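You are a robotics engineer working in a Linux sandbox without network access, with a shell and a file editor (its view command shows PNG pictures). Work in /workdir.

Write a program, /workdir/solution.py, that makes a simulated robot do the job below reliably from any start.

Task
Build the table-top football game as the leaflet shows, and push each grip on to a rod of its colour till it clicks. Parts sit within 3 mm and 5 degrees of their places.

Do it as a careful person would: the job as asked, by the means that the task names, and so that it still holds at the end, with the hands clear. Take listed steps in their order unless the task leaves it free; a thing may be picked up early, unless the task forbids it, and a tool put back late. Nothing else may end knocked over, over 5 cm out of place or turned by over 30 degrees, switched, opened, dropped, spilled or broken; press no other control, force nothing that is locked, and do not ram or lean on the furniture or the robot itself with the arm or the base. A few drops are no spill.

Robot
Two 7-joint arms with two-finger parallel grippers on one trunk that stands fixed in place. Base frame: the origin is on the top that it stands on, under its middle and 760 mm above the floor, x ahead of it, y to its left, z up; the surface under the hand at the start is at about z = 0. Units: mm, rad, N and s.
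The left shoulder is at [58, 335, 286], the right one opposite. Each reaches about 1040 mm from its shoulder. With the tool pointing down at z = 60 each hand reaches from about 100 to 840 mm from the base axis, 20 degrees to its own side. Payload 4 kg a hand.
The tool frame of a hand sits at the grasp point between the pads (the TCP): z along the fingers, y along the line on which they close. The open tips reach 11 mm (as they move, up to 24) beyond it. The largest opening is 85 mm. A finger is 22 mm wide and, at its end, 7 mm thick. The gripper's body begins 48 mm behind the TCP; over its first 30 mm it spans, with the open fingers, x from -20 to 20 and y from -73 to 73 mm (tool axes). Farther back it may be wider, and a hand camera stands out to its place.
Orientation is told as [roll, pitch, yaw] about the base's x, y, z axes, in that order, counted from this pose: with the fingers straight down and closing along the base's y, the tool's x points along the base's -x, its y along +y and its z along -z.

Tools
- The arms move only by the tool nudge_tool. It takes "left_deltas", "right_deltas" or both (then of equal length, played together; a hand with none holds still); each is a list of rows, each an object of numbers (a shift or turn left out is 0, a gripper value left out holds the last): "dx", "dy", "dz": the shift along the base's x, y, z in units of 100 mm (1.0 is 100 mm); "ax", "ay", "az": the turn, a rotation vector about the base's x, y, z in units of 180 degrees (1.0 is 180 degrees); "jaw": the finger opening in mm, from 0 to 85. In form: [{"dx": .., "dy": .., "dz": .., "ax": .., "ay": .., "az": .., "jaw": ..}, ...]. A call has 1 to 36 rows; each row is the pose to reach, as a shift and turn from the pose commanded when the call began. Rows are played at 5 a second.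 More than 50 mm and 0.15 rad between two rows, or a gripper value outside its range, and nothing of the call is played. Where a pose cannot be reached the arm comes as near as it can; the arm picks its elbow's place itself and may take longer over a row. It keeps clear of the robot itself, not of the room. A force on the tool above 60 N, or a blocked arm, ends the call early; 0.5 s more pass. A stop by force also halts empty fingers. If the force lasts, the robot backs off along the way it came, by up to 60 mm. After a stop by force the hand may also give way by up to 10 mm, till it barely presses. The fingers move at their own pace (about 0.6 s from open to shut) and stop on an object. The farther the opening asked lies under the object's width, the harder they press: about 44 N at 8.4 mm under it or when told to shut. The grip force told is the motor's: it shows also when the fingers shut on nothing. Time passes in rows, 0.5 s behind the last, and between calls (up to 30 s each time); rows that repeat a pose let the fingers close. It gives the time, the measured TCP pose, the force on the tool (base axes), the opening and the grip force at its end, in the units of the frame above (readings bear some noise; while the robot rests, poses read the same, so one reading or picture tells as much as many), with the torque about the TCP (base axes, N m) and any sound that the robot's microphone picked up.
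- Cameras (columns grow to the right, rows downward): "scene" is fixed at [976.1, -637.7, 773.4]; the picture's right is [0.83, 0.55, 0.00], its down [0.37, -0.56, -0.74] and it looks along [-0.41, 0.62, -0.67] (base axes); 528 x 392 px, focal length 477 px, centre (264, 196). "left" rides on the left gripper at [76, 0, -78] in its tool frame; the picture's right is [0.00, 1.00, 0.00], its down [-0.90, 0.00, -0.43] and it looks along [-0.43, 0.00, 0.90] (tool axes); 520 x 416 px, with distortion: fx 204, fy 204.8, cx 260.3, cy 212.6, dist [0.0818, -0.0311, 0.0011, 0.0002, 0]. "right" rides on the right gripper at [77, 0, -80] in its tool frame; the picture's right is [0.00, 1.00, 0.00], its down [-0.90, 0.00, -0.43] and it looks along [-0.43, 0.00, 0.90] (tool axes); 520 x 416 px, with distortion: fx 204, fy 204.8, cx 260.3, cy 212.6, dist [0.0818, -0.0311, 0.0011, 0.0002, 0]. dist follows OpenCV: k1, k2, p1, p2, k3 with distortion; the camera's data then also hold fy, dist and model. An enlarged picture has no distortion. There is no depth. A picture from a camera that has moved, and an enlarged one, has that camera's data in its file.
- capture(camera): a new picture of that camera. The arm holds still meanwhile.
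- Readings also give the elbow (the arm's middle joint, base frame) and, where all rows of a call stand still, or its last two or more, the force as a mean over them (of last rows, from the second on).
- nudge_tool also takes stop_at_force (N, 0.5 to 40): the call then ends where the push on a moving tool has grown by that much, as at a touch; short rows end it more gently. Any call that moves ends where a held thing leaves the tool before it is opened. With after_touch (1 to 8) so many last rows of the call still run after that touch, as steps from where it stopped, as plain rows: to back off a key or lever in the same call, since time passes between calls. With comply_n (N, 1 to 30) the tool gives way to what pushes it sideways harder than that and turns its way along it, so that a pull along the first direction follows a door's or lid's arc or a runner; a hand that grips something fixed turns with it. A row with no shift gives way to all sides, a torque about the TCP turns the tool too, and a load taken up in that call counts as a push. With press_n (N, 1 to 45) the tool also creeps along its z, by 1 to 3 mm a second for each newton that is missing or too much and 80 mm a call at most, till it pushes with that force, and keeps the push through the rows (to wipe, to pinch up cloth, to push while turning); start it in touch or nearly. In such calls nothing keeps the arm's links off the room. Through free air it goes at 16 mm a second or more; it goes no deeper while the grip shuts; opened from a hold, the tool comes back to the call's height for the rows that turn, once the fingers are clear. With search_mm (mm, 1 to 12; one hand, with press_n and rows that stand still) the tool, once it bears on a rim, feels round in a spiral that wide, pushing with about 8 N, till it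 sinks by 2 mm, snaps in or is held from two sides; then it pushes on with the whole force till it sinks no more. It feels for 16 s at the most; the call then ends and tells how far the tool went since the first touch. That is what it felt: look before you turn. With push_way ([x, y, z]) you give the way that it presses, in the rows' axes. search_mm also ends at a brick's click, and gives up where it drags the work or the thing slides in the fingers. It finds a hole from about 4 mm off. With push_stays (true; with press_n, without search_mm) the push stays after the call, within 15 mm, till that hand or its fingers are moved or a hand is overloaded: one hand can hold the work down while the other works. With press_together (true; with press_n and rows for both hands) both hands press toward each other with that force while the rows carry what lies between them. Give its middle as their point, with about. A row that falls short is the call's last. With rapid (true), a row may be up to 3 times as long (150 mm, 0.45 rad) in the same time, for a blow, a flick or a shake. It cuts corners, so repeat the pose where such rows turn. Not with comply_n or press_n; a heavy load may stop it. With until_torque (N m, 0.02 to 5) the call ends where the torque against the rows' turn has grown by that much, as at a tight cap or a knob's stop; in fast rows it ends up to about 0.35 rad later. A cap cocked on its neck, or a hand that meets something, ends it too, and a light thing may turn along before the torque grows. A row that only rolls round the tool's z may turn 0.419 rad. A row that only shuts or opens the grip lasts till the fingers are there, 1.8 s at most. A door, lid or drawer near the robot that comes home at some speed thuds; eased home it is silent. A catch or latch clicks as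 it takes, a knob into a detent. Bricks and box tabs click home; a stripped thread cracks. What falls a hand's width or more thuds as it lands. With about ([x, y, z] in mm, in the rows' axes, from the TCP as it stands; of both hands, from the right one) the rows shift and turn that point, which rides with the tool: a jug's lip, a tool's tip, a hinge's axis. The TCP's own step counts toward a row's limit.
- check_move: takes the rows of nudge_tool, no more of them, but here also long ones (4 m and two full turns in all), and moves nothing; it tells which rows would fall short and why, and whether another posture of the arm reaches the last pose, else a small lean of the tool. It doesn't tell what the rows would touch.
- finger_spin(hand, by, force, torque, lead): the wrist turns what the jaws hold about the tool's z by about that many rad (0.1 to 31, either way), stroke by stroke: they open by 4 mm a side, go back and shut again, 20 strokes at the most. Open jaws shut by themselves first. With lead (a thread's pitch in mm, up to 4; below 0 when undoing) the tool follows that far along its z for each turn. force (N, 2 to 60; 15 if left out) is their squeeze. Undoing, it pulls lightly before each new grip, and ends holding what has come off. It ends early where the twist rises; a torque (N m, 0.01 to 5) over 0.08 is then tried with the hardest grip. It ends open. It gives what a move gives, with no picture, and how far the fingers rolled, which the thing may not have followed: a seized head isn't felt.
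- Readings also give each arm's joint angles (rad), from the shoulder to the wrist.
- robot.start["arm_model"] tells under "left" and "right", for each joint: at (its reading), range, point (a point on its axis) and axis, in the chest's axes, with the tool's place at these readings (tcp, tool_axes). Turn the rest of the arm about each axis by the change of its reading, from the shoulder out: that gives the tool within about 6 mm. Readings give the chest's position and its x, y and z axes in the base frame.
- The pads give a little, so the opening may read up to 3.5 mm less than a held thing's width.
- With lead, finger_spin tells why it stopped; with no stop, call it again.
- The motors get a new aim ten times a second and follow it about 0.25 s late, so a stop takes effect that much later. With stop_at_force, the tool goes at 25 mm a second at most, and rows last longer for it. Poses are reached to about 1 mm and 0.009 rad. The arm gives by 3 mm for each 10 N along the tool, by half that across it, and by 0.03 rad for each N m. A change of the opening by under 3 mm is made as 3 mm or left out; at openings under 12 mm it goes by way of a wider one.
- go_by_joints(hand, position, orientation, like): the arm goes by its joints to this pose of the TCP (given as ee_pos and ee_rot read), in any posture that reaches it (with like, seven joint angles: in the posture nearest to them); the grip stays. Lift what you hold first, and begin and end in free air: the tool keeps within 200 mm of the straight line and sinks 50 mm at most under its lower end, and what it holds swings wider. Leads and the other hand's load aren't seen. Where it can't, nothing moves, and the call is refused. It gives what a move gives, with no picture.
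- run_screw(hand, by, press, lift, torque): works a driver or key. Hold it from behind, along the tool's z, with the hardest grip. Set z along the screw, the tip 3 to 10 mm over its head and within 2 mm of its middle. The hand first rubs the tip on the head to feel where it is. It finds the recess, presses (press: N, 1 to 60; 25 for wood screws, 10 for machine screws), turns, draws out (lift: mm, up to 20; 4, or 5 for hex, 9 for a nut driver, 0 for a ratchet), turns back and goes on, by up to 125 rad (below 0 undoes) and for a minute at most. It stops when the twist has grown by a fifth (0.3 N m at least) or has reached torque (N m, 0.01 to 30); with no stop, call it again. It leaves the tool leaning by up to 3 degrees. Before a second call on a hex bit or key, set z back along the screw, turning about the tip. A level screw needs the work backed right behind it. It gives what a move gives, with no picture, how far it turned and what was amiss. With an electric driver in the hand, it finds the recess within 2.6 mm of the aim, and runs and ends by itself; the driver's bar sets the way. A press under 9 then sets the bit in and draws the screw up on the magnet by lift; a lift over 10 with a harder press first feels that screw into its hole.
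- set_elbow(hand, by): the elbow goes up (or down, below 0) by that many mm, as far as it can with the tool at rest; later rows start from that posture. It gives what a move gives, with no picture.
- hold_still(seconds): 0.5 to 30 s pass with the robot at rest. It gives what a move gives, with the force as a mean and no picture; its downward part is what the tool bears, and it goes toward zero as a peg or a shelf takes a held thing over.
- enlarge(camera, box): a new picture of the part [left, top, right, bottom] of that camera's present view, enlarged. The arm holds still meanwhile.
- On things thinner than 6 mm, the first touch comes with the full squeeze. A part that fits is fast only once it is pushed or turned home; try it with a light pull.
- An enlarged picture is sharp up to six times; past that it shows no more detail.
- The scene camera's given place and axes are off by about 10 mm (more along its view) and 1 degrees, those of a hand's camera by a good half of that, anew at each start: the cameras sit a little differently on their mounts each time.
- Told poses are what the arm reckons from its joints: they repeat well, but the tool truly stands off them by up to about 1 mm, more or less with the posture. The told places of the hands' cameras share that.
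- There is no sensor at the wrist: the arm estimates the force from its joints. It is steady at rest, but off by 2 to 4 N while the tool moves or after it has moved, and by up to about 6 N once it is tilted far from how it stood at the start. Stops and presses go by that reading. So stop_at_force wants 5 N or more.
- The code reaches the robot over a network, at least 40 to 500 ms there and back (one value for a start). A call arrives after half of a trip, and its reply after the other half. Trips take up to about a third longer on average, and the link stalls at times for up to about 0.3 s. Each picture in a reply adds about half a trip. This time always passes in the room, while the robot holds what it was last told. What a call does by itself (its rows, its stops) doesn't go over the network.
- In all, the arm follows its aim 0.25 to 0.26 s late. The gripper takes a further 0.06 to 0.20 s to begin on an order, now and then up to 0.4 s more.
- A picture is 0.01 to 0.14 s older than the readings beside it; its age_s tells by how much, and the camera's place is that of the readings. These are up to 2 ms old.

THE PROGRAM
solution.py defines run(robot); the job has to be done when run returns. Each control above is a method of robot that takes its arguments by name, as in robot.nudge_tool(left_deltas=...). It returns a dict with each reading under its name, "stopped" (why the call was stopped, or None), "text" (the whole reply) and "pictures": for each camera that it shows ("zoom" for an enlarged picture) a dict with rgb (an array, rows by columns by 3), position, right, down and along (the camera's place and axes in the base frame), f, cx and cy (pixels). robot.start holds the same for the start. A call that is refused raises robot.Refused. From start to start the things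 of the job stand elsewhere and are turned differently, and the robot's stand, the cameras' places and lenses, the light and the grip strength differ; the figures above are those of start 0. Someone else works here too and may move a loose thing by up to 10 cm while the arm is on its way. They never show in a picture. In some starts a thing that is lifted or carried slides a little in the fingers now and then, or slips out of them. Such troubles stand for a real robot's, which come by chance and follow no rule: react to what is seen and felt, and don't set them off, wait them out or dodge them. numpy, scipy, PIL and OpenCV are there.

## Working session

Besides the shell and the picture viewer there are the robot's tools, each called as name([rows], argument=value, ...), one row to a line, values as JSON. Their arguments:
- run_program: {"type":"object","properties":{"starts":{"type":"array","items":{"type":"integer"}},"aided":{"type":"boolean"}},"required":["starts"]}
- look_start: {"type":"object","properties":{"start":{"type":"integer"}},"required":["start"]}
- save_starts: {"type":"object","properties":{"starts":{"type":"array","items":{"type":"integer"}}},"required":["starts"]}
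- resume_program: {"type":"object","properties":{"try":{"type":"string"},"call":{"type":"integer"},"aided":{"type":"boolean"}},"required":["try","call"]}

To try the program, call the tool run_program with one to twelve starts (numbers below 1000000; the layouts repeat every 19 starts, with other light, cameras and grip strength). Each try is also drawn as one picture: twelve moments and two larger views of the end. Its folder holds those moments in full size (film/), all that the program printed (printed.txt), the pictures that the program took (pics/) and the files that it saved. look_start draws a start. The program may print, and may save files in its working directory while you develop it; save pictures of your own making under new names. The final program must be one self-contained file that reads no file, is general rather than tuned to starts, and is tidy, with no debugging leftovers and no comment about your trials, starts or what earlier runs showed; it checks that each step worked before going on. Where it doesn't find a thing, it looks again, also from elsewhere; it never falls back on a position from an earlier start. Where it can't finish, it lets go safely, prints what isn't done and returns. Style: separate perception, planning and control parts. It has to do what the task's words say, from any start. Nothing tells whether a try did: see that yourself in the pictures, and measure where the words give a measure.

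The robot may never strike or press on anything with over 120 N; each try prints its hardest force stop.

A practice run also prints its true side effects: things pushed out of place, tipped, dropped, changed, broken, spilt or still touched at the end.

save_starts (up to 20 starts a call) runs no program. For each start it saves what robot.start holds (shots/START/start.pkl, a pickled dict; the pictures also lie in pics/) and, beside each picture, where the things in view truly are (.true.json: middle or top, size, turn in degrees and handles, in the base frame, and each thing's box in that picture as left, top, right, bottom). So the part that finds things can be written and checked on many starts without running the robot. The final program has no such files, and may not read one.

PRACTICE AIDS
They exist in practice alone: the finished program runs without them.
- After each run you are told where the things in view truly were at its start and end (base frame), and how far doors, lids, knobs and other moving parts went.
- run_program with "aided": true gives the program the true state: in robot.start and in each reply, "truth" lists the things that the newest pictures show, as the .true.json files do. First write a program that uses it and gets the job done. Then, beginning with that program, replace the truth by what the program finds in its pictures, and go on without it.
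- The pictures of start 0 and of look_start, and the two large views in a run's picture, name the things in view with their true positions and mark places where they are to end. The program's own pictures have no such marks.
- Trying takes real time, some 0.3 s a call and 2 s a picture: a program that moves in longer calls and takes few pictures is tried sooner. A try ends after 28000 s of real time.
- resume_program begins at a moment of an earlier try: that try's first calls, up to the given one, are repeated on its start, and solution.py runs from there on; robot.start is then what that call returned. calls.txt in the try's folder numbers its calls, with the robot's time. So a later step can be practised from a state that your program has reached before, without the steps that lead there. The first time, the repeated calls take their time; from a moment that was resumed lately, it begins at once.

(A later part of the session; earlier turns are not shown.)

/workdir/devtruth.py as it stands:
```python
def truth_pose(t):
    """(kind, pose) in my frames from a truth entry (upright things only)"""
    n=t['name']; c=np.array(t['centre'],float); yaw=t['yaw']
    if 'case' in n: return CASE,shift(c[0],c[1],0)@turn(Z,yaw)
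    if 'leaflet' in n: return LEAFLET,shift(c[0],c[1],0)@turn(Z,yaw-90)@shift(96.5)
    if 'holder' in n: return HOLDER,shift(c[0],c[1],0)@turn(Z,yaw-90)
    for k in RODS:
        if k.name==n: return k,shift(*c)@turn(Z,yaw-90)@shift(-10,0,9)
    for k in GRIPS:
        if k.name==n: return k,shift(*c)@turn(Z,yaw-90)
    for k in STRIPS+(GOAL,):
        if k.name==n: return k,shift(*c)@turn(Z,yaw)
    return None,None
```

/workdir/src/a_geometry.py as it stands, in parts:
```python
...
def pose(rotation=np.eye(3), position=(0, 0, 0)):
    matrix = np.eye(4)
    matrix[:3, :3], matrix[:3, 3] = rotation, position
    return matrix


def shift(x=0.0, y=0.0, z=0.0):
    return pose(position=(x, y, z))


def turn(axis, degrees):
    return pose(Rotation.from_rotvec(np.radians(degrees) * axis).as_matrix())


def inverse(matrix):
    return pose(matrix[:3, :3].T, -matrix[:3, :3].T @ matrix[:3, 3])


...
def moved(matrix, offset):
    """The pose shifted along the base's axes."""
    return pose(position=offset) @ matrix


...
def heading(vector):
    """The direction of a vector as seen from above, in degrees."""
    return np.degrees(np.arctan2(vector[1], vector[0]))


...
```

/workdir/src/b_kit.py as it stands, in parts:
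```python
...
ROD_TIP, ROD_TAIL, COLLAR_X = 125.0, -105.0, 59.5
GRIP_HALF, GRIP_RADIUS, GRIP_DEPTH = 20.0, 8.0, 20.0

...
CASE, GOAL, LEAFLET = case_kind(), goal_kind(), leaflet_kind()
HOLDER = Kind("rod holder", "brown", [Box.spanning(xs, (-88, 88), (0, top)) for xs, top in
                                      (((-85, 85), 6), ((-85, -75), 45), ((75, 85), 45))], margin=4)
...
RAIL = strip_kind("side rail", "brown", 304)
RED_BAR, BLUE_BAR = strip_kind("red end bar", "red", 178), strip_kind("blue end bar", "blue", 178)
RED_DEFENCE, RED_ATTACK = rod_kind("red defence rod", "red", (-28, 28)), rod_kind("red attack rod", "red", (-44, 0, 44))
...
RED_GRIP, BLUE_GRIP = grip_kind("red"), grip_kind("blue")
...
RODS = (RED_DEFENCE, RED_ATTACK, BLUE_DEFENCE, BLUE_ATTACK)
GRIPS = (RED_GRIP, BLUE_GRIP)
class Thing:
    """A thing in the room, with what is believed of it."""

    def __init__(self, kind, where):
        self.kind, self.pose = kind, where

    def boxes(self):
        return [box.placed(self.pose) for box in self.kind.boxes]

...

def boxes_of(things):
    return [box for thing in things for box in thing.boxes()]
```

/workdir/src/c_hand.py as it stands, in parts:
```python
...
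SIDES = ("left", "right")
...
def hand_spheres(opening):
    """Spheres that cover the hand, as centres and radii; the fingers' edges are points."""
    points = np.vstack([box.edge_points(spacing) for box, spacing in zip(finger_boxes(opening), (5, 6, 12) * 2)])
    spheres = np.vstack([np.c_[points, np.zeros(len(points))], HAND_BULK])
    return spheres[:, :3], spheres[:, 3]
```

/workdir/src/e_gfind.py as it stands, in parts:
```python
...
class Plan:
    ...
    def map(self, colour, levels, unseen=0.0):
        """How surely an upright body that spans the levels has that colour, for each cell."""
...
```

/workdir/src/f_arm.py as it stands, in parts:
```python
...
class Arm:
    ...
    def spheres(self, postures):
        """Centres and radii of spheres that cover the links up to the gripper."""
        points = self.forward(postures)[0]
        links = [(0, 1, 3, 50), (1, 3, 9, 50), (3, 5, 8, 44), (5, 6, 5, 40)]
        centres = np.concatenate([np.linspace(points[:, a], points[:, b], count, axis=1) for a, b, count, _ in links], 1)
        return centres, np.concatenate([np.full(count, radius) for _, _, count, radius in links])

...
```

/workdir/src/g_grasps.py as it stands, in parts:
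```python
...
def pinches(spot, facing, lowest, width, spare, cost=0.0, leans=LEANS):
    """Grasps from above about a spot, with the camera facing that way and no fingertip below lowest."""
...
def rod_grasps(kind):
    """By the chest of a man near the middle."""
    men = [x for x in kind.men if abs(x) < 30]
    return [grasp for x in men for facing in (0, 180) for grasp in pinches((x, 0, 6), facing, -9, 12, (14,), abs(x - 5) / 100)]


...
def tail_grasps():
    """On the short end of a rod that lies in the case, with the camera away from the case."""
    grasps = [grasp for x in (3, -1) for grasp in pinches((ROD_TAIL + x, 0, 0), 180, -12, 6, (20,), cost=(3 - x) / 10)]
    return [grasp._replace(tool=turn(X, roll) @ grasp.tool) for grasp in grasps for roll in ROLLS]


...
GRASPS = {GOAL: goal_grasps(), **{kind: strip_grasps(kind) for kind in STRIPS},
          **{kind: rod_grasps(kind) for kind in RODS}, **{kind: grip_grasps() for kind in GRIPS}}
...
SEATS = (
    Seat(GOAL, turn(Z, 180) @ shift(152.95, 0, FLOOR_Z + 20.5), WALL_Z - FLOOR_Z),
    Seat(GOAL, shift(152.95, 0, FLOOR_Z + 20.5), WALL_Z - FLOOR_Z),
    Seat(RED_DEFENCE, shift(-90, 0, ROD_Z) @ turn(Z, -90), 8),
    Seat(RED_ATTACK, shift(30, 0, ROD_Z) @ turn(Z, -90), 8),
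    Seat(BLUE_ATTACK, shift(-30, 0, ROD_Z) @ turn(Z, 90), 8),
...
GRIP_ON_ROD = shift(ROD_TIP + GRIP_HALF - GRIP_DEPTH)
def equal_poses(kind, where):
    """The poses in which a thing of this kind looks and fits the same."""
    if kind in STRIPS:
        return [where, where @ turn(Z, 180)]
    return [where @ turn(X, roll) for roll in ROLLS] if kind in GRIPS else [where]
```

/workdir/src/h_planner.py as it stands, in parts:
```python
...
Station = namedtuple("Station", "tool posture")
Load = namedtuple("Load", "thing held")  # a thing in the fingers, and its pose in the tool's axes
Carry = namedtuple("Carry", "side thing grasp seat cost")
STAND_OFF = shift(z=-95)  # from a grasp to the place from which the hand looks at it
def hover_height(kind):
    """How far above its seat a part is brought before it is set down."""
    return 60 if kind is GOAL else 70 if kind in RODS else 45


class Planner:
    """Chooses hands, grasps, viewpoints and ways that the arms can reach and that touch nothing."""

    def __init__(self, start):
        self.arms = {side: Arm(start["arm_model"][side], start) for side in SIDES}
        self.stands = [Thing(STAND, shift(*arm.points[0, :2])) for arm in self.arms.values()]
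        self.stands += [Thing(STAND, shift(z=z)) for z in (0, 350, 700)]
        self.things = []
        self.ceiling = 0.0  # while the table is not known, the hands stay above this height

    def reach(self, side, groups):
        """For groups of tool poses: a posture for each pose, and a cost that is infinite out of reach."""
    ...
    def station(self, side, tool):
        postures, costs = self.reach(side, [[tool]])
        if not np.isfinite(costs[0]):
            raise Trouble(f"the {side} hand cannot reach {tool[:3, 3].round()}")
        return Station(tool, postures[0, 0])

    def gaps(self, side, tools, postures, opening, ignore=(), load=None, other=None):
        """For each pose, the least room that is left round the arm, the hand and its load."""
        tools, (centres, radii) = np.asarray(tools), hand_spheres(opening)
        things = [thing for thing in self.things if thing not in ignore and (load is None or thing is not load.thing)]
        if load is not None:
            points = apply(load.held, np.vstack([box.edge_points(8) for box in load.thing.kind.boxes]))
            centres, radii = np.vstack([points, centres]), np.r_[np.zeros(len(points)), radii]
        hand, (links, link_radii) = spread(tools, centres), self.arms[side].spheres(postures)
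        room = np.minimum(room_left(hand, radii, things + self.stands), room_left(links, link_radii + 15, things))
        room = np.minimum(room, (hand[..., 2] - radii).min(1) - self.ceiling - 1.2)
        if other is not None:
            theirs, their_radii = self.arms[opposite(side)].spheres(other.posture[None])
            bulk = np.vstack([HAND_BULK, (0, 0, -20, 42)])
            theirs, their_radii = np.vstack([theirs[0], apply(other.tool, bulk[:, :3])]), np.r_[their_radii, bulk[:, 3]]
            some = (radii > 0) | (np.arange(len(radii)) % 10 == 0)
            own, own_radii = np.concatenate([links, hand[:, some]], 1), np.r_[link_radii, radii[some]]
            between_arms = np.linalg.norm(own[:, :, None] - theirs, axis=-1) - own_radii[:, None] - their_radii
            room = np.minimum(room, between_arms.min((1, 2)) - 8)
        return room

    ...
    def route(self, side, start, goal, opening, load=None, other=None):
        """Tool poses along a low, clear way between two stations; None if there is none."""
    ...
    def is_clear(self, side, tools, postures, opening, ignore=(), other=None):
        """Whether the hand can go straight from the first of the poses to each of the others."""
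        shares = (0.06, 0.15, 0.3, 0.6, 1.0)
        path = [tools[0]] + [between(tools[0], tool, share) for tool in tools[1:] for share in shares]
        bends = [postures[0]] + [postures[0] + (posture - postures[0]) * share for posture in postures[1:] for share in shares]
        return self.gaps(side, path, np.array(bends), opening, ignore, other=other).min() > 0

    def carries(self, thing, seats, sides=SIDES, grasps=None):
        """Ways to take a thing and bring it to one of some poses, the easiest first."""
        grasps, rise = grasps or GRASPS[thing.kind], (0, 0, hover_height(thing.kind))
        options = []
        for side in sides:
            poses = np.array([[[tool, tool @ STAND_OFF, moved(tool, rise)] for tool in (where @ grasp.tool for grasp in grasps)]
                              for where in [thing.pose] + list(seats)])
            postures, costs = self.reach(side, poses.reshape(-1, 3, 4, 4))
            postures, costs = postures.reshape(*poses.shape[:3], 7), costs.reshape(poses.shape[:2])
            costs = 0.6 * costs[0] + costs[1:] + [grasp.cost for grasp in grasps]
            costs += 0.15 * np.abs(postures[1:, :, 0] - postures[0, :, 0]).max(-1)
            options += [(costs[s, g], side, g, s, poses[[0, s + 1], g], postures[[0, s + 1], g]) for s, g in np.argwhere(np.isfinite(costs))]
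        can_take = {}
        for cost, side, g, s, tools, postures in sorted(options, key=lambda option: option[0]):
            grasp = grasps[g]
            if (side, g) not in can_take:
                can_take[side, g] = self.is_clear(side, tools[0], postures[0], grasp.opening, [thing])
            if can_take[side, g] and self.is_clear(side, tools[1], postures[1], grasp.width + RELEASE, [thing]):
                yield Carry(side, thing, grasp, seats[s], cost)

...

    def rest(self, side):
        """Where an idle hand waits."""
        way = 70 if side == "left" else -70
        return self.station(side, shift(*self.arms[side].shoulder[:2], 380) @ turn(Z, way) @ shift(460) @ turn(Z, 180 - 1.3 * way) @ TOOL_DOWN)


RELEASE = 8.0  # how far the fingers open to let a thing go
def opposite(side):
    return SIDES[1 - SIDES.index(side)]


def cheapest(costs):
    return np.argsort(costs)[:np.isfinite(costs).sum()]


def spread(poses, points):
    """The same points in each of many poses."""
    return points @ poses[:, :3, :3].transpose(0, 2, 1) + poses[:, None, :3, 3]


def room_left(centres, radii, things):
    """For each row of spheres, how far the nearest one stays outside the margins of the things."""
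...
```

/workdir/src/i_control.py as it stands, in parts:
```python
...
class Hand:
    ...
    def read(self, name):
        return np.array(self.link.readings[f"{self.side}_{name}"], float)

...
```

resume_program(try="012_start0", call=167, aided=true)

```text
start 0: the program ran to its end; ended at 464 s after 52 calls; force stops 0; side effects: none; picture: runs/016_start0/film.png
truly, at the start (base frame, mm): football game case middle [525.0, 25.0, 41.0], turned 90.0 degrees; red defence rod middle [443.0, -338.0, 34.0], turned 96.0 degrees; blue attack rod middle [414.0, -251.0, 34.0], turned -84.0 degrees; red attack rod middle [447.0, -383.0, 34.0], turned 96.0 degrees; blue defence rod middle [419.0, -295.0, 34.0], turned -84.0 degrees; goal middle [334.0, 385.0, 21.0], turned 104.0 degrees; side rail middle [684.0, 91.0, 6.0], turned -74.0 degrees; red end bar middle [599.0, 367.0, 6.0], turned 174.0 degrees; goal middle [438.0, 404.0, 21.0], turned 79.0 degrees; side rail middle [530.0, 311.0, 6.0], turned 178.0 degrees; blue end bar middle [607.0, 428.0, 6.0], turned -171.0 degrees; red grip middle [700.0, -101.0, 8.0], turned 97.0 degrees; blue grip middle [403.0, -161.0, 8.0], turned -83.0 degrees; red grip middle [668.0, -196.0, 8.0], turned 80.0 degrees; blue grip middle [371.0, -40.0, 8.0], turned -79.0 degrees; rod holder middle [431.0, -317.0, 23.0], turned 96.0 degrees
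truly, at the end (base frame, mm): football game case middle [517.0, 25.0, 41.0], turned 90.0 degrees; red defence rod middle [518.0, -65.0, 40.0], turned 90.0 degrees; blue attack rod middle [511.0, -5.0, 40.0], turned -90.0 degrees; red attack rod middle [527.0, 55.0, 40.0], turned 90.0 degrees; blue defence rod middle [510.0, 114.0, 40.0], turned -90.0 degrees; goal middle [408.0, 413.0, 21.0], turned 68.0 degrees; side rail middle [438.0, 24.0, 60.0], turned -90.0 degrees; red end bar middle [519.0, -118.0, 72.0], turned -180.0 degrees; goal middle [519.0, -128.0, 33.0], turned -89.0 degrees; side rail middle [598.0, 25.0, 60.0], turned 90.0 degrees; blue end bar middle [517.0, 168.0, 72.0], turned -180.0 degrees; red grip middle [700.0, -101.0, 8.0], turned 97.0 degrees; blue grip middle [403.0, -161.0, 8.0], turned -83.0 degrees; red grip middle [635.0, -64.0, 49.0], turned 90.0 degrees; blue grip middle [371.0, -40.0, 8.0], turned -79.0 degrees; football game leaflet middle [235.0, 36.0, 133.0], turned 89.0 degrees
0
  push [-9.6  0.4 -0.6] [ 1.9 -0.3 -0.9] [-0.1  0.   0. ] [-1.6  0.   1.4] 0.00
  push [-12.3  -0.1   0.4] [ 2.6  0.7 -1.6] [-0.1  0.   0. ] [-1.5  0.   0.6] 0.00
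  push [-15.6  -0.4  -0.6] [ 2.7 -0.5 -0.1] [0. 0. 0.] [-1.5  0.   0.7] 0.06
  push [-18.2   0.3  -0.1] [ 2.4 -0.6  0.1] [0. 0. 0.] [-1.3  0.   0.7] 0.00
  push [-21.2   0.    0.5] [ 2.6 -0.6 -0.4] [-0.2 -0.1  0. ] [-1.8 -0.1  0.7] 0.00
  push [-22.5  -0.1   0.1] [ 6.4 -0.7 -0.7] [-1.2 -0.1 -0.1] [-5.1  0.   1.1] 0.23
  push [-23.7  -0.6   0.1] [ 8.7 -0.1 -0.7] [-2.  -0.5 -0.1] [-7.8  1.   2.5] 0.54
   [29 nudge_tool] None | heard: snap
  push [-24.9  -0.3   1.4] [10.9 -0.5 -1. ] [-2.3 -0.1 -0.3] [-11.3   1.2   1.5] 0.29
  push [-25.4  -0.2   1.6] [15.5  0.2 -0.1] [-3.  -0.2 -0.4] [-14.    1.    1.3] 0.40
  push [-25.5  -0.4   1.7] [19.6  0.1  0.1] [-3.  -0.2 -0.4] [-19.2   1.3   2.1] 0.31
  push [-25.7  -0.5   1.8] [24.   0.1  1.3] [-3.1 -0.4 -0.4] [-21.3   1.2   2.7] 0.59
  push [-25.7  -0.3   1.2] [28.   0.2  1.6] [-2.9 -0.4 -0.5] [-26.1   3.    4.2] 0.31
  push [-27.6  -0.5   0. ] [30.1  0.2  2.1] [-0.2 -0.6 -0.8] [-26.7   1.9   1.9] 0.24
  push [-31.   -0.5  -0.7] [27.8 -0.1  1.3] [-1.1 -0.4 -0.7] [-26.1   0.8   0.3] 0.21
  push [-32.3  -1.   -0.5] [31.5 -0.8 -0.5] [ 0.3 -0.3 -0.2] [-26.2   0.4   0.1] 0.33
  push [-35.1  -1.2  -0.5] [31.9 -2.2 -0.8] [ 0.   0.2 -0.3] [-25.8   0.2   0. ] 0.29
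  push [-37.1  -0.8   0.2] [32.9 -2.4 -1.4] [-0.9  0.3 -0.2] [-28.    1.3   1.5] 0.31
  push [-38.   -0.8   0.2] [36.2 -2.3 -2.6] [-1.4  0.4 -0.1] [-31.    2.    0.6] 0.53
  push [-38.4  -0.6   0.2] [37.7 -4.4 -2.2] [-1.8  0.3  0. ] [-32.3   2.2   0.7] 0.31
  push [-38.3  -0.5   0. ] [39.  -6.5 -1.5] [-1.7  0.2  0. ] [-36.3   4.5   2.5] 0.31
  push [-38.3   0.4   0.2] [39.4 -6.8 -1.1] [-2.  -0.3 -0.3] [-39.8   5.    3.3] 0.69
  push [-38.1   1.4   0.4] [39.2 -8.5 -1.5] [-1.3 -0.3 -0.3] [-40.5   4.1   3.4] 0.74
   [44 nudge_tool] stopped in row 1 (right hand): the arm was blocked; the commanded pose is now the measured one | stops so far: 1 / stopped in row 1 (right hand): the arm was blocked; the commanded pose is now the measured one
  push [-37.8   1.3   0. ] [ 1.8 -1.3 -0.2] [-1.1  0.2 -0.3] [-2.6  1.6 -0.3] 0.53
   [45 nudge_tool] None | stops so far: 1
False
[ 1.6 -1.8 -0.3] [-1.2  1.6 -1. ]
   [47 nudge_tool] None | stops so far: 1
   [48 nudge_tool] None | stops so far: 1
   [49 nudge_tool] None | stops so far: 1
   [50 nudge_tool] None | stops so far: 1
   [52 nudge_tool] None | stops so far: 1
```

```bash
cd /workdir && python3 - <<'E'
p='src/b_kit.py'; s=open(p).read()
s=s.replace("GRIP_HALF, GRIP_RADIUS, GRIP_DEPTH = 20.0, 8.0, 20.0","GRIP_HALF, GRIP_RADIUS, GRIP_DEPTH = 20.0, 8.0, 18.5")
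s=s.replace('''    def __init__(self, kind, where):
        self.kind, self.pose = kind, where
''','''    def __init__(self, kind, where, base=None):
        self.kind, self.pose = kind, where
        self.base = base  # the thing that it has been fitted to
''')
s=s.replace('''def boxes_of(things):
    return [box for thing in things for box in thing.boxes()]
''','''def boxes_of(things):
    return [box for thing in things for box in thing.boxes()]


class Table:
    """What is believed to be on the table."""

    def __init__(self):
        self.things, self.case = [], None

    def loose(self, kind):
        return [thing for thing in self.things if thing.kind is kind and thing.base is None]

    def fitted(self, kind):
        return [thing for thing in self.things if thing.kind is kind and thing.base is not None]

    def besides(self, *left_out):
        return [thing for thing in self.things if thing not in left_out]

    def move(self, thing, where):
        """Gives a thing a new pose, along with all that is fitted to it."""
        for other in self.things:
            if other.base is thing:
                self.move(other, where @ inverse(thing.pose) @ other.pose)
        thing.pose = where
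''')
open(p,'w').write(s)

p='src/h_planner.py'; s=open(p).read()
s=s.replace("def __init__(self, start):","def __init__(self, start, table):").replace("        self.things = []\n","        self.table = table\n")
s=s.replace("things = [thing for thing in self.things if thing not in ignore and (load is None or thing is not load.thing)]","things = self.table.besides(*ignore, load and load.thing)")
s=s.replace('''Load = namedtuple("Load", "thing held")  # a thing in the fingers, and its pose in the tool's axes''','''Load = namedtuple("Load", "thing held width origin")  # a thing in the fingers: its pose in the tool's axes, and where it lay''')
s=s.replace('''Carry = namedtuple("Carry", "side thing grasp seat cost")''','''Carry = namedtuple("Carry", "cost side thing grasp goal")''')
old=s[s.index("    def carries("):s.index("    def rest(")]
new='''    def carries(self, things, goals, sides=SIDES):
        """Ways to take one of some things and bring it to one of some poses, the easiest first."""
        options = []
        for thing, side in itertools.product(things, sides):
            grasps, rise = GRASPS[thing.kind], (0, 0, hover_height(thing.kind))
            tools = np.array([[[tool, tool @ STAND_OFF, moved(tool, rise)] for tool in (where @ grasp.tool for grasp in grasps)]
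                              for where in [thing.pose, *goals]])
            postures, costs = self.reach(side, tools.reshape(-1, 3, 4, 4))
            postures, costs = postures.reshape(*tools.shape[:3], 7), costs.reshape(tools.shape[:2])
            costs = 0.6 * costs[0] + costs[1:] + [grasp.cost for grasp in grasps]
            costs += 0.15 * np.abs(postures[1:, :, 0] - postures[0, :, 0]).max(-1)
            options += [(Carry(costs[n, g], side, thing, grasps[g], goals[n]), tools[[0, n + 1], g], postures[[0, n + 1], g])
                        for n, g in np.argwhere(np.isfinite(costs))]
        can_take = {}
        for carry, tools, postures in sorted(options, key=lambda option: option[0].cost):
            side, thing, grasp = carry[1:4]
            key = side, thing, id(grasp)
            if key not in can_take:
                can_take[key] = self.is_clear(side, tools[0], postures[0], grasp.opening, [thing])
            if can_take[key] and self.is_clear(side, tools[1], postures[1], grasp.width + RELEASE, [thing]):
                yield carry

    def has_route(self, carry):
        rise, load = (0, 0, hover_height(carry.thing.kind)), Load(carry.thing, inverse(carry.grasp.tool), carry.grasp.width, None)
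        ends = [self.station(carry.side, moved(where @ carry.grasp.tool, rise)) for where in (carry.thing.pose, carry.goal)]
        return self.route(carry.side, *ends, round(load.width), load, self.rest(opposite(carry.side))) is not None

    def brace(self, rod, carry):
        """A grasp by which the other hand can hold a rod's short end while a grip goes on; None if there is none."""
        side, pusher = opposite(carry.side), self.station(carry.side, carry.goal @ carry.grasp.tool)
        tools = np.array([[rod.pose @ grasp.tool, rod.pose @ grasp.tool @ STAND_OFF] for grasp in TAIL_GRASPS])
        postures, costs = self.reach(side, tools)
        for index in cheapest(costs + [grasp.cost for grasp in TAIL_GRASPS]):
            if self.is_clear(side, tools[index], postures[index], TAIL_GRASPS[index].opening, [rod], pusher):
                return TAIL_GRASPS[index]
        return None

'''
s=s.replace(old,new)
open(p,'w').write(s)
p='src/g_grasps.py'; s=open(p).read()
s=s.replace('''    """On the short end of a rod that lies in the case, with the camera away from the case."""
    grasps = [grasp for x in (3, -1) for grasp in pinches((ROD_TAIL + x, 0, 0), 180, -12, 6, (20,), cost=(3 - x) / 10)]''','''    """On the short end of a rod that lies in the case."""
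    grasps = [grasp for x, facing in itertools.product((2, -2), (180, 0))
              for grasp in pinches((ROD_TAIL + x, 0, 0), facing, -12, 6, (20,), cost=(2 - x) / 10 + 0.1 * (facing == 0))]''')
s=s.replace("\nSeat = ","TAIL_GRASPS = tail_grasps()\n\nSeat = ")
s=s.replace("pinches((x, 0, 6), facing, -9, 12,","pinches((x, 0, 4), facing, -9, 12,")
open(p,'w').write(s)
E
cat > t_plan.py <<'E'
exec(open('devlib.py').read())
def layout(i):
    T={}
    for f in glob.glob(f'shots/{i}/pics/*.true.json'):
        for t in json.load(open(f))['things']: T[(t['name'],tuple(t['centre']))]=t
    L=[Thing(*truth_pose(t)) for t in T.values() if truth_pose(t)[0]]
    rods=[t for t in L if t.kind in RODS]; C=[t for t in L if t.kind is CASE][0]
    if not any(t.kind is HOLDER for t in L): L.append(Thing(HOLDER,shift(*np.mean([r.pose[:2,3] for r in rods],0))@turn(Z,heading(rods[0].pose[:3,0]))))
    if not any(t.kind is LEAFLET for t in L):
        a=-45 if i in(12,13) else 0; L.append(Thing(LEAFLET,shift(*C.pose[:2,3])@turn(Z,a)@shift(-195 if i not in(5,13) else -225)))
    tb=Table(); tb.things=L; tb.case=C; return tb
def lean(T): return int(round(np.degrees(np.arccos(np.clip(-T[2,2],-1,1)))))
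def setup(i):
    S=pickle.load(open(f'shots/{i}/start.pkl','rb')); T=layout(i); return Planner(S,T),T
if __name__=='__main__':
  for i in map(int,sys.argv[1:]):
    P,T=setup(i); case=T.case; out=[]; t0=time.time()
    for seat in SEATS:
        W=case.pose@seat.pose; c=None; n=0
        for n,cc in enumerate(itertools.islice(P.carries(T.loose(seat.kind),equal_poses(seat.kind,W)),8),1):
            if P.has_route(cc): c=cc; break
        if c is None:
            out.append(f'[{seat.kind.name} {n}]'); ts=T.loose(seat.kind)
            if ts: ts[0].pose=W; ts[0].base=case
            continue
        out.append(f'{c.side[0]}{lean(c.thing.pose@c.grasp.tool)}+{c.grasp.opening-c.grasp.width:.0f}'+'#'*(n-1)); c.thing.pose=c.goal; c.thing.base=case
    for k in RODS:
        rod=T.fitted(k)[0]; kind=RED_GRIP if rod.kind.colour=='red' else BLUE_GRIP; c=None; n=0
        for n,cc in enumerate(itertools.islice(P.carries(T.loose(kind),equal_poses(kind,rod.pose@GRIP_ON_ROD)),60),1):
            b=P.brace(rod,cc)
            if b and P.has_route(cc): c=cc; break
        if c is None: out.append(f'[grip {n}]'); continue
        out.append(f'{c.side[0]}{lean(c.thing.pose@c.grasp.tool)}/{lean(c.goal@c.grasp.tool)}b{lean(rod.pose@b.tool)}n{n}'); c.thing.pose=c.goal; c.thing.base=rod
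    print(i,' '.join(out),'%.0fs'%(time.time()-t0),flush=True)
E
export OMP_NUM_THREADS=1; (timeout 550 python3 t_plan.py 4 7 13 5 3 11 > /tmp/p1.txt 2>&1 &) ; timeout 550 python3 t_plan.py 15 16 12 14 17 9 > /tmp/p2.txt 2>&1; sleep 20; cat /tmp/p1.txt /tmp/p2.txt
```

```text
4 [goal 0] l24+16 [red defence rod 8] [red attack rod 8] [blue attack rod 6] [blue defence rod 8] [side rail 0] [side rail 0] l45+14 l45+14 [grip 60] [grip 60] [grip 12] [grip 15] 122s
7 l12+16 l0+16 r0+14 r0+14 r0+14 r12+14 l12+14 l0+9 l0+14 l12+14 r12/12b12n1 [grip 0] [grip 60] l0/0b12n1 72s
13 l0+16 r0+16 r0+14 r12+14 r12+14 r12+14## r0+14 r0+14 r35+14 r12+14 r0/12b12n1 [grip 0] [grip 0] [grip 0] 10s
5 l12+16 l0+16 r0+14 r0+14 r0+14 r0+14 l0+14 l0+14 l0+14 l12+14 [grip 30] r0/24b0n16 r0/0b12n2 [grip 0] 81s
3 l0+16 l0+16 r0+14 r0+14 r0+14 r0+14 l0+14 l12+14 l0+14 l0+14 r0/0b12n1 [grip 0] [grip 0] [grip 0] 8s
11 l12+16 l0+16 r0+14 r0+14 r0+14 r0+14 l0+14 l24+14 l0+14 l12+14 r12/12b12n1 [grip 0] r0/0b38n2 l0/0b12n1 7s
15 [goal 0] l24+16 [red defence rod 8] [red attack rod 8] [blue attack rod 8] [blue defence rod 8] [side rail 8] [side rail 6] l45+14 l45+14 [grip 60] [grip 60] l12/12b12n1 [grip 48] 151s
16 l12+16 l0+16 r0+14 r0+14 r0+14 r12+14 l12+14 l0+14 l0+14 [red end bar 0] r12/12b12n1 [grip 0] [grip 60] l0/0b12n1 85s
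12 r12+16# r24+16 r0+14 r0+14 r0+14 r0+14 r0+14 r0+14 l35+14 l35+14 r0/0b12n1 [grip 47] l0/0b12n1 l12/12b0n1 34s
14 r0+16 l0+16 r0+14 r0+14 r0+14 r0+14 l0+14 l0+14 l0+14 l12+14 r0/0b12n1 [grip 0] l0/0b27n1 l0/0b0n1 5s
17 l0+16 l0+16 r0+14 r0+14 r0+14 r0+14 l0+14 l0+14 l0+14 l0+14 r0/0b12n1 [grip 0] r0/0b12n2 l0/0b0n1 6s
9 l0+16 r12+16 r0+14 r0+14 r0+14 r0+14 l0+14 l0+14 l0+14 l0+14 r0/0b12n1 r12/12b0n1 r0/0b12n2 [grip 0] 8s
```

```bash
cd /workdir && cat > t_why.py <<'E'
exec(open('t_plan.py').read().split("if __name__")[0])
from collections import Counter
def blame(P,side,tools,postures,opening,ignore,other=None,load=None):
    tools=np.asarray(tools); c,r=hand_spheres(opening); h=spread(tools,c); l,lr=P.arms[side].spheres(postures); out=[]
    for t in P.table.besides(*ignore)+P.stands:
        out.append((room_left(h,r,[t]).min(),t.kind.name)); 
        if t not in P.stands: out.append((room_left(l,lr+15,[t]).min(),'link-'+t.kind.name))
    out.append(((h[...,2]-r).min()-1.2,'table'))
    g=P.gaps(side,tools,postures,opening,ignore,other=other).min()
    m=min(out)
    return m if m[0]<=g+1e-6 else (g,'other arm')
def why(P,thing,goals):
    print(' ',thing.kind.name,thing.pose[:3,3],'in case',(inverse(P.table.case.pose)@thing.pose)[:2,3],'%.0f'%heading((inverse(P.table.case.pose)@thing.pose)[:3,0]))
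    for side in SIDES:
        for tag,ws in (('pick',[thing.pose]),('place',goals)):
            res=[]
            for w in ws:
              for g in GRASPS[thing.kind]:
                t=w@g.tool; T=np.array([[t,t@STAND_OFF,moved(t,(0,0,hover_height(thing.kind)))]]); q,c=P.reach(side,T)
                if not np.isfinite(c[0]): continue
                b=blame(P,side,T[0],q[0],g.opening if tag=='pick' else g.width+8,[thing]); res.append((round(b[0]),b[1],lean(t)))
            print('   ',side,tag,len(res),'ok',sum(r[0]>0 for r in res),sorted(set(res))[::-1][:4])
def build_all(T):
    for seat in SEATS:
        t=T.loose(seat.kind)[0]; t.pose=T.case.pose@seat.pose; t.base=T.case
if __name__=='__main__':
    for i in (3,11,14,9,5,13):
        P,T=setup(i); build_all(T); print(i)
        for k in GRIPS:
            for t in T.loose(k):
                goals=[w for r in RODS if r.colour==k.colour for w in equal_poses(k,T.fitted(r)[0].pose@GRIP_ON_ROD)]
                if next(P.carries([t],goals),None) is None: why(P,t,[])
E
OMP_NUM_THREADS=1 python3 t_why.py | grep -v place
```

```text
3
  red grip [596. -77.   8.] in case [ -52. -121.] -120
    left pick 12 ok 0 [(-3, 'side rail', 0), (-4, 'side rail', 0), (-4, 'case', 24), (-5, 'case', 24)]
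    right pick 18 ok 0 [(0, 'red defence rod', 12), (-2, 'red defence rod', 24), (-2, 'red defence rod', 12), (-3, 'side rail', 0)]
  blue grip [ 324. -133.    8.] in case [-108.  151.] 111
    left pick 27 ok 0 [(0, 'blue grip', 0), (-1, 'red end bar', 24), (-1, 'leaflet', 12), (-1, 'blue grip', 12)]
    right pick 12 ok 0 [(0, 'blue grip', 0), (-1, 'red end bar', 24), (-1, 'blue grip', 12), (-2, 'blue grip', 24)]
  blue grip [ 327. -170.    8.] in case [-145.  148.] 90
    left pick 27 ok 0 [(-2, 'leaflet', 12), (-2, 'blue grip', 12), (-2, 'blue grip', 0), (-3, 'blue grip', 12)]
    right pick 12 ok 0 [(-2, 'blue grip', 12), (-2, 'blue grip', 0), (-4, 'blue grip', 12), (-4, 'blue grip', 0)]
11
  red grip [717. -90.   8.] in case [-115. -142.] -83
    left pick 6 ok 0 [(-17, 'red end bar', 24), (-23, 'red end bar', 35)]
    right pick 9 ok 3 [(2, 'table', 12), (-17, 'red end bar', 24), (-23, 'red end bar', 35)]
  blue grip [ 427. -120.    8.] in case [-145.  148.] 90
    left pick 24 ok 0 [(-1, 'blue grip', 12), (-1, 'blue grip', 0), (-2, 'blue grip', 12), (-3, 'blue grip', 12)]
    right pick 18 ok 0 [(-1, 'blue grip', 12), (-1, 'blue grip', 0), (-2, 'blue grip', 12), (-3, 'blue grip', 12)]
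14
9
  blue grip [ 340. -158.    8.] in case [-183.  135.] 106
    left pick 27 ok 0 [(-1, 'rod holder', 12), (-2, 'rod holder', 12), (-3, 'rod holder', 0), (-4, 'rod holder', 12)]
    right pick 12 ok 0 [(-1, 'rod holder', 12), (-2, 'rod holder', 12), (-3, 'rod holder', 0), (-4, 'rod holder', 0)]
5
  red grip [ 635. -121.    8.] in case [-115.54  128.05] -159
    left pick 9 ok 0 [(-2, 'side rail', 35), (-3, 'side rail', 24), (-4, 'side rail', 35), (-5, 'side rail', 24)]
    right pick 12 ok 0 [(-2, 'side rail', 35), (-3, 'side rail', 24), (-4, 'side rail', 35), (-5, 'side rail', 24)]
  blue grip [ 429. -106.    8.] in case [ 90.86 120.24] 5
    left pick 24 ok 0 [(-4, 'side rail', 0), (-5, 'side rail', 12), (-5, 'case', 24), (-5, 'case', 12)]
    right pick 18 ok 0 [(-4, 'side rail', 0), (-5, 'side rail', 12), (-5, 'case', 24), (-5, 'case', 12)]
13
  red grip [ 445. -463.    8.] in case [  93.83 -128.12] -11
    left pick 3 ok 0 [(-15, 'blue attack rod', 35)]
    right pick 21 ok 0 [(-4, 'side rail', 12), (-5, 'side rail', 12), (-5, 'side rail', 0), (-5, 'case', 24)]
  blue grip [ 304. -348.    8.] in case [ -87.9  -137.01] 177
    left pick 15 ok 0 [(-3, 'red defence rod', 12), (-4, 'red end bar', 24), (-4, 'red defence rod', 12), (-17, 'case', 35)]
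    right pick 9 ok 0 [(-3, 'red defence rod', 24), (-3, 'red defence rod', 12), (-4, 'red defence rod', 24), (-4, 'red attack rod', 35)]
  blue grip [ 272. -288.    8.] in case [-151.83 -113.83] 176
    left pick 18 ok 0 [(-4, 'red end bar', 12), (-4, 'case', 24), (-5, 'side rail', 24), (-5, 'side rail', 12)]
    right pick 6 ok 0 [(-4, 'red end bar', 24), (-5, 'case', 24), (-5, 'blue attack rod', 35), (-6, 'side rail', 35)]
```

```bash
cd /workdir && cat > t_dbg.py <<'E'
exec(open('t_why.py').read().split("if __name__")[0])
for i in (4,15):
    P,T=setup(i); print(i)
    for t in T.loose(GOAL): why(P,t,[T.case.pose@SEATS[0].pose])
    for t in T.loose(RAIL): why(P,t,equal_poses(RAIL,T.case.pose@SEATS[6].pose))
    c=next(P.carries(T.loose(RED_DEFENCE),[T.case.pose@SEATS[2].pose]))
    ends=[P.station(c.side,moved(w@c.grasp.tool,(0,0,70))) for w in(c.thing.pose,c.goal)]; print([e.posture for e in ends],[e.tool[:3,3] for e in ends],P.arms['right'].low,P.arms['right'].high)
    r=P.rest('left'); print(r.posture,P.rest('right').posture)
    load=Load(c.thing,inverse(c.grasp.tool),12,None)
    og=P.gaps
    def g(*a,**k):
        v=og(*a,**k); print('   room',v.round()); return v
    P.gaps=g; P.route(c.side,*ends,12,load,r); P.gaps=og
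P,T=setup(16); build_all(T); t=T.fitted(RED_BAR)[0]; t.pose=layout(16).loose(RED_BAR)[0].pose; why(P,t,equal_poses(RED_BAR,T.case.pose@SEATS[9].pose))
E
OMP_NUM_THREADS=1 python3 t_dbg.py
```

```text
Traceback (most recent call last):
  File "/workdir/t_dbg.py", line 1, in <module>
    exec(open('t_why.py').read().split("if __name__")[0])
    ~~~~^^^^^^^^^^^^^^^^^^^^^^^^^^^^^^^^^^^^^^^^^^^^^^^^^
  File "<string>", line 1
    exec(open('t_plan.py').read().split("
                                        ^
SyntaxError: unterminated string literal (detected at line 1)
```

```bash
cd /workdir && sed -i '1s/.*/from t_why import */' t_dbg.py && sed -i '1s/.*/from t_plan import */' t_why.py && OMP_NUM_THREADS=1 python3 t_dbg.py
```

```text
4
  goal [584.  -3.  21.] in case [335.88 210.01] -0
    left pick 40 ok 36 [(20, 'table', 12), (20, 'table', 0), (19, 'goal', 12), (18, 'table', 12)]
    left place 4 ok 0 [(-9, 'link-leaflet', 45), (-49, 'link-leaflet', 55)]
    right pick 42 ok 0 [(-6, 'link-leaflet', 24), (-9, 'link-leaflet', 12), (-11, 'link-leaflet', 12), (-13, 'link-leaflet', 12)]
    right place 46 ok 46 [(12, 'link-leaflet', 24), (12, 'link-leaflet', 12), (12, 'link-leaflet', 0), (11, 'case', 35)]
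  goal [652.  30.  21.] in case [407.29 185.26] 7
    left pick 36 ok 34 [(20, 'table', 24), (20, 'table', 12), (20, 'table', 0), (18, 'table', 24)]
    left place 4 ok 0 [(-9, 'link-leaflet', 45), (-49, 'link-leaflet', 55)]
    right pick 28 ok 0 [(-12, 'link-leaflet', 24), (-14, 'link-leaflet', 24), (-17, 'link-leaflet', 12), (-19, 'link-leaflet', 12)]
    right place 46 ok 46 [(12, 'link-leaflet', 24), (12, 'link-leaflet', 12), (12, 'link-leaflet', 0), (11, 'case', 35)]
  side rail [ 693. -258.    6.] in case [232.64 -47.38] 87
    left pick 12 ok 7 [(4, 'side rail', 35), (3, 'table', 24), (2, 'side rail', 35), (2, 'side rail', 24)]
    left place 0 ok 0 []
    right pick 36 ok 0 [(-5, 'link-leaflet', 12), (-5, 'link-leaflet', 0), (-6, 'link-leaflet', 24), (-6, 'link-leaflet', 12)]
    right place 96 ok 78 [(8, 'case', 55), (8, 'case', 45), (8, 'case', 35), (7, 'case', 24)]
  side rail [ 689. -195.    6.] in case [274.36   0.  ] 90
    left pick 18 ok 8 [(5, 'table', 45), (5, 'table', 35), (4, 'table', 35), (3, 'side rail', 45)]
    left place 0 ok 0 []
    right pick 36 ok 0 [(-8, 'link-leaflet', 12), (-9, 'link-leaflet', 0), (-10, 'link-leaflet', 24), (-10, 'link-leaflet', 12)]
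    right place 96 ok 78 [(8, 'case', 55), (8, 'case', 45), (8, 'case', 35), (7, 'case', 24)]
[array([-1.32,  0.27, -0.3 ,  2.25,  0.14,  0.63,  0.24]), array([-0.57,  0.49, -0.3 ,  1.86,  0.19,  0.82, -0.62])] [array([ 199.99, -583.33,  128.28]), array([ 451.16, -472.44,  134.28])] [-2.85 -2.   -2.85  0.45 -2.8   0.25 -2.85] [2.85 2.   2.85 2.43 2.8  1.92 2.85]
[-1.4   0.39 -0.3   1.16  0.11  1.61  1.5 ] [-1.41  0.38 -0.3   1.16  0.11  1.61  1.5 ]
   room [12. 12. 12. 12. 12. 12. 12. 12. 12. 12. 12. 12. 12. 12. 12. 12. 12. 12. 12. 12. 12.]
   room [12. 12. 12. 12. 12. 12. 12. 12. 12. 12. 12. 12. 12. 12. 12. 12. 12. 12. 12. 12. 12.]
   room [12. 12. 12. 12. 12. 12. 12. 12. 12. 12. 12. 12. 12. 12. 12. 12. 12. 12. 12. 12. 12. 12.]
   room [12. 12. 12. 12. 12. 12. 12. 12. 12. 12. 12. 12. 12. 12. 12. 12. 12. 12. 12. 12. 12.]
   room [12. 12. 12. 12. 12. 12. 12. 12. 12. 12. 12. 12. 12. 12. 12. 12. 12. 12. 12. 12. 12. 12. 12. 12. 12. 12. 12.]
   room [12. 12. 12. 12. 12. 12. 12. 12. 12. 12. 12. 12. 12. 12. 12. 12. 12. 12. 12. 12. 12. 12. 12.]
   room [12. 12. 12. 12. 12. 12. 12. 12. 12. 12. 12. 12. 12. 12. 12. 12. 12. 12. 12. 12. 12. 12. 12. 12. 12. 12. 12. 12. 12. 12. 12. 12. 12. 12. 12.]
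   room [12. 12. 12. 12. 12. 12. 12. 12. 12. 12. 12. 12. 12. 12. 12. 12. 12. 12. 12. 12. 12. 12. 12. 12. 12. 12. 12.]
   room [12. 12. 12. 12. 12. 12. 12. 12. 12. 12. 12. 12. 12. 12. 12. 12. 12. 12. 12. 12. 12. 12. 12. 12. 12. 12. 12. 12. 12. 12. 12. 12. 12. 12. 12. 12. 12. 12. 12. 12. 12. 12. 12.]
   room [12. 12. 12. 12. 12. 12. 12. 12. 12. 12. 12. 12. 12. 12. 12. 12. 12. 12. 12. 12. 12. 12. 12. 12. 12. 12. 12. 12. 12. 12. 12. 12. 12. 12.]
   room [12. 12. 12. 12. 12. 12. 12. 12. 12. 12. 12. 12. 12. 12. 12. 12. 12. 12. 12. 12. 12. 12. 12. 12. 12. 12. 12. 12. 12. 12. 12. 12. 12. 12. 12. 12. 12. 12. 12. 12. 12. 12. 12. 12. 12. 12. 12. 12. 12. 12. 12. 12.]
   room [12. 12. 12. 12. 12. 12. 12. 12. 12. 12. 12. 12. 12. 12. 12. 12. 12. 12. 12. 12. 12. 12. 12. 12. 12. 12. 12. 12. 12. 12. 12. 12. 12. 12. 12. 12. 12. 12. 12. 12. 12. 12.]
   room [12. 12. 12. 12. 12. 12. 12. 12. 12. 12. 12. 12. 12. 12. 12. 12. 12. 12. 12. 12. 12. 12. 12. 12. 12. 12. 12. 12. 12. 12. 12. 12. 12. 12. 12. 12. 12. 12. 12. 12. 12. 12. 12. 12. 12. 12. 12. 12. 12. 12. 12. 12. 12. 12.
 12. 12. 12. 12. 12. 12.]
   room [12. 12. 12. 12. 12. 12. 12. 12. 12. 12. 12. 12. 12. 12. 12. 12. 12. 12. 12. 12. 12. 12. 12. 12. 12. 12. 12. 12. 12. 12. 12. 12. 12. 12. 12. 12. 12. 12. 12. 12. 12. 12. 12. 12. 12. 12. 12. 12. 12. 12.]
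   room [12. 12. 12. 12. 12. 12. 12. 12. 12. 12. 12. 12. 12. 12. 12. 12. 12. 12. 12. 12. 12. 12. 12. 12. 12. 12. 12. 12. 12. 12. 12. 12. 12. 12. 12. 12. 12. 12. 12. 12. 12. 12. 12. 12. 12. 12. 12. 12. 12. 12. 12. 12. 12. 12.
 12. 12. 12. 12. 12. 12. 12. 12. 12. 12. 12. 12. 12. 12. 12.]
   room [12. 12. 12. 12. 12. 12. 12. 12. 12. 12. 12. 12. 12. 12. 12. 12. 12. 12. 12. 12. 12. 12. 12. 12. 12. 12. 12. 12. 12. 12. 12. 12. 12. 12. 12. 12. 12. 12. 12. 12. 12. 12. 12. 12. 12. 12. 12. 12. 12. 12. 12. 12. 12. 12.
 12. 12. 12. 12.]
15
  goal [ 669. -117.   21.] in case [315.37  69.3 ] -3
    left pick 16 ok 14 [(15, 'goal', 35), (15, 'goal', 24), (15, 'goal', 12), (14, 'link-leaflet', 55)]
    left place 4 ok 0 [(-4, 'link-leaflet', 45), (-44, 'link-leaflet', 55)]
    right pick 36 ok 0 [(-7, 'link-leaflet', 12), (-10, 'link-leaflet', 24), (-12, 'link-leaflet', 12), (-12, 'link-leaflet', 0)]
    right place 46 ok 46 [(8, 'link-leaflet', 35), (8, 'link-leaflet', 24), (8, 'link-leaflet', 12), (8, 'link-leaflet', 0)]
  goal [738. -84.  21.] in case [387.49  43.84] 5
    left pick 12 ok 10 [(15, 'goal', 24), (14, 'goal', 24), (10, 'goal', 35), (9, 'goal', 35)]
    left place 4 ok 0 [(-4, 'link-leaflet', 45), (-44, 'link-leaflet', 55)]
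    right pick 24 ok 0 [(-10, 'link-leaflet', 24), (-17, 'link-leaflet', 12), (-21, 'link-leaflet', 24), (-22, 'link-leaflet', 35)]
    right place 46 ok 46 [(8, 'link-leaflet', 35), (8, 'link-leaflet', 24), (8, 'link-leaflet', 12), (8, 'link-leaflet', 0)]
  side rail [ 666. -212.    6.] in case [246.07   4.24] 82
    left pick 18 ok 3 [(5, 'table', 35), (4, 'table', 35), (-2, 'goal', 24), (-2, 'goal', 12)]
    left place 0 ok 0 []
    right pick 39 ok 0 [(-6, 'link-leaflet', 12), (-6, 'link-leaflet', 0), (-7, 'link-leaflet', 24), (-8, 'link-leaflet', 24)]
    right place 96 ok 78 [(8, 'link-leaflet', 55), (8, 'case', 45), (8, 'case', 35), (7, 'case', 24)]
  side rail [ 628. -457.    6.] in case [  45.96 -142.13] 170
    left pick 0 ok 0 []
    left place 0 ok 0 []
    right pick 39 ok 16 [(5, 'table', 35), (4, 'table', 35), (4, 'table', 24), (3, 'table', 24)]
    right place 96 ok 78 [(8, 'link-leaflet', 55), (8, 'case', 45), (8, 'case', 35), (7, 'case', 24)]
[array([-1.37,  0.27, -0.3 ,  2.26,  0.13,  0.63, -0.06]), array([-0.57,  0.49, -0.3 ,  1.86,  0.19,  0.82, -0.62])] [array([ 185.27, -588.43,  128.28]), array([ 451.16, -472.44,  134.28])] [-2.85 -2.   -2.85  0.45 -2.8   0.25 -2.85] [2.85 2.   2.85 2.43 2.8  1.92 2.85]
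[-1.4   0.39 -0.3   1.16  0.11  1.61  1.5 ] [-1.42  0.38 -0.3   1.17  0.11  1.61  1.51]
   room [8. 8. 8. 8. 8. 8. 8. 8. 8. 8. 8. 8. 8. 8. 8. 8. 8. 8. 8. 8. 8. 8.]
   room [8. 8. 8. 8. 8. 8. 8. 8. 8. 8. 8. 8. 8. 8. 8. 8. 8. 8. 8. 8. 8. 8. 8. 8.]
   room [8. 8. 8. 8. 8. 8. 8. 8. 8. 8. 8. 8. 8. 8. 8. 8. 8. 8. 8. 8. 8. 8. 8.]
   room [8. 8. 8. 8. 8. 8. 8. 8. 8. 8. 8. 8. 8. 8. 8. 8. 8. 8. 8. 8. 8. 8. 8. 8.]
   room [8. 8. 8. 8. 8. 8. 8. 8. 8. 8. 8. 8. 8. 8. 8. 8. 8. 8. 8. 8. 8. 8. 8. 8. 8. 8. 8. 8.]
   room [8. 8. 8. 8. 8. 8. 8. 8. 8. 8. 8. 8. 8. 8. 8. 8. 8. 8. 8. 8. 8. 8. 8. 8.]
   room [8. 8. 8. 8. 8. 8. 8. 8. 8. 8. 8. 8. 8. 8. 8. 8. 8. 8. 8. 8. 8. 8. 8. 8. 8. 8. 8. 8. 8. 8. 8. 8. 8. 8. 8. 8.]
   room [8. 8. 8. 8. 8. 8. 8. 8. 8. 8. 8. 8. 8. 8. 8. 8. 8. 8. 8. 8. 8. 8. 8. 8. 8. 8. 8. 8. 8.]
   room [8. 8. 8. 8. 8. 8. 8. 8. 8. 8. 8. 8. 8. 8. 8. 8. 8. 8. 8. 8. 8. 8. 8. 8. 8. 8. 8. 8. 8. 8. 8. 8. 8. 8. 8. 8. 8. 8. 8. 8. 8. 8. 8. 8.]
   room [8. 8. 8. 8. 8. 8. 8. 8. 8. 8. 8. 8. 8. 8. 8. 8. 8. 8. 8. 8. 8. 8. 8. 8. 8. 8. 8. 8. 8. 8. 8. 8. 8. 8. 8. 8.]
   room [8. 8. 8. 8. 8. 8. 8. 8. 8. 8. 8. 8. 8. 8. 8. 8. 8. 8. 8. 8. 8. 8. 8. 8. 8. 8. 8. 8. 8. 8. 8. 8. 8. 8. 8. 8. 8. 8. 8. 8. 8. 8. 8. 8. 8. 8. 8. 8. 8. 8. 8. 8. 8.]
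   room [8. 8. 8. 8. 8. 8. 8. 8. 8. 8. 8. 8. 8. 8. 8. 8. 8. 8. 8. 8. 8. 8. 8. 8. 8. 8. 8. 8. 8. 8. 8. 8. 8. 8. 8. 8. 8. 8. 8. 8. 8. 8. 8.]
   room [8. 8. 8. 8. 8. 8. 8. 8. 8. 8. 8. 8. 8. 8. 8. 8. 8. 8. 8. 8. 8. 8. 8. 8. 8. 8. 8. 8. 8. 8. 8. 8. 8. 8. 8. 8. 8. 8. 8. 8. 8. 8. 8. 8. 8. 8. 8. 8. 8. 8. 8. 8. 8. 8. 8. 8. 8. 8. 8. 8. 8.]
   room [8. 8. 8. 8. 8. 8. 8. 8. 8. 8. 8. 8. 8. 8. 8. 8. 8. 8. 8. 8. 8. 8. 8. 8. 8. 8. 8. 8. 8. 8. 8. 8. 8. 8. 8. 8. 8. 8. 8. 8. 8. 8. 8. 8. 8. 8. 8. 8. 8. 8. 8.]
   room [8. 8. 8. 8. 8. 8. 8. 8. 8. 8. 8. 8. 8. 8. 8. 8. 8. 8. 8. 8. 8. 8. 8. 8. 8. 8. 8. 8. 8. 8. 8. 8. 8. 8. 8. 8. 8. 8. 8. 8. 8. 8. 8. 8. 8. 8. 8. 8. 8. 8. 8. 8. 8. 8. 8. 8. 8. 8. 8. 8. 8. 8. 8. 8. 8. 8. 8. 8. 8. 8.]
   room [8. 8. 8. 8. 8. 8. 8. 8. 8. 8. 8. 8. 8. 8. 8. 8. 8. 8. 8. 8. 8. 8. 8. 8. 8. 8. 8. 8. 8. 8. 8. 8. 8. 8. 8. 8. 8. 8. 8. 8. 8. 8. 8. 8. 8. 8. 8. 8. 8. 8. 8. 8. 8. 8. 8. 8. 8. 8. 8. 8.]
  red end bar [779.  30.   6.] in case [   5. -154.] -9
    left pick 0 ok 0 []
    left place 48 ok 42 [(18, 'goal', 45), (17, 'goal', 35), (16, 'goal', 24), (15, 'goal', 12)]
    right pick 12 ok 0 [(-2, 'side rail', 35), (-10, 'side rail', 45), (-19, 'side rail', 55)]
    right place 72 ok 66 [(18, 'goal', 45), (17, 'goal', 35), (16, 'goal', 24), (15, 'goal', 12)]
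```

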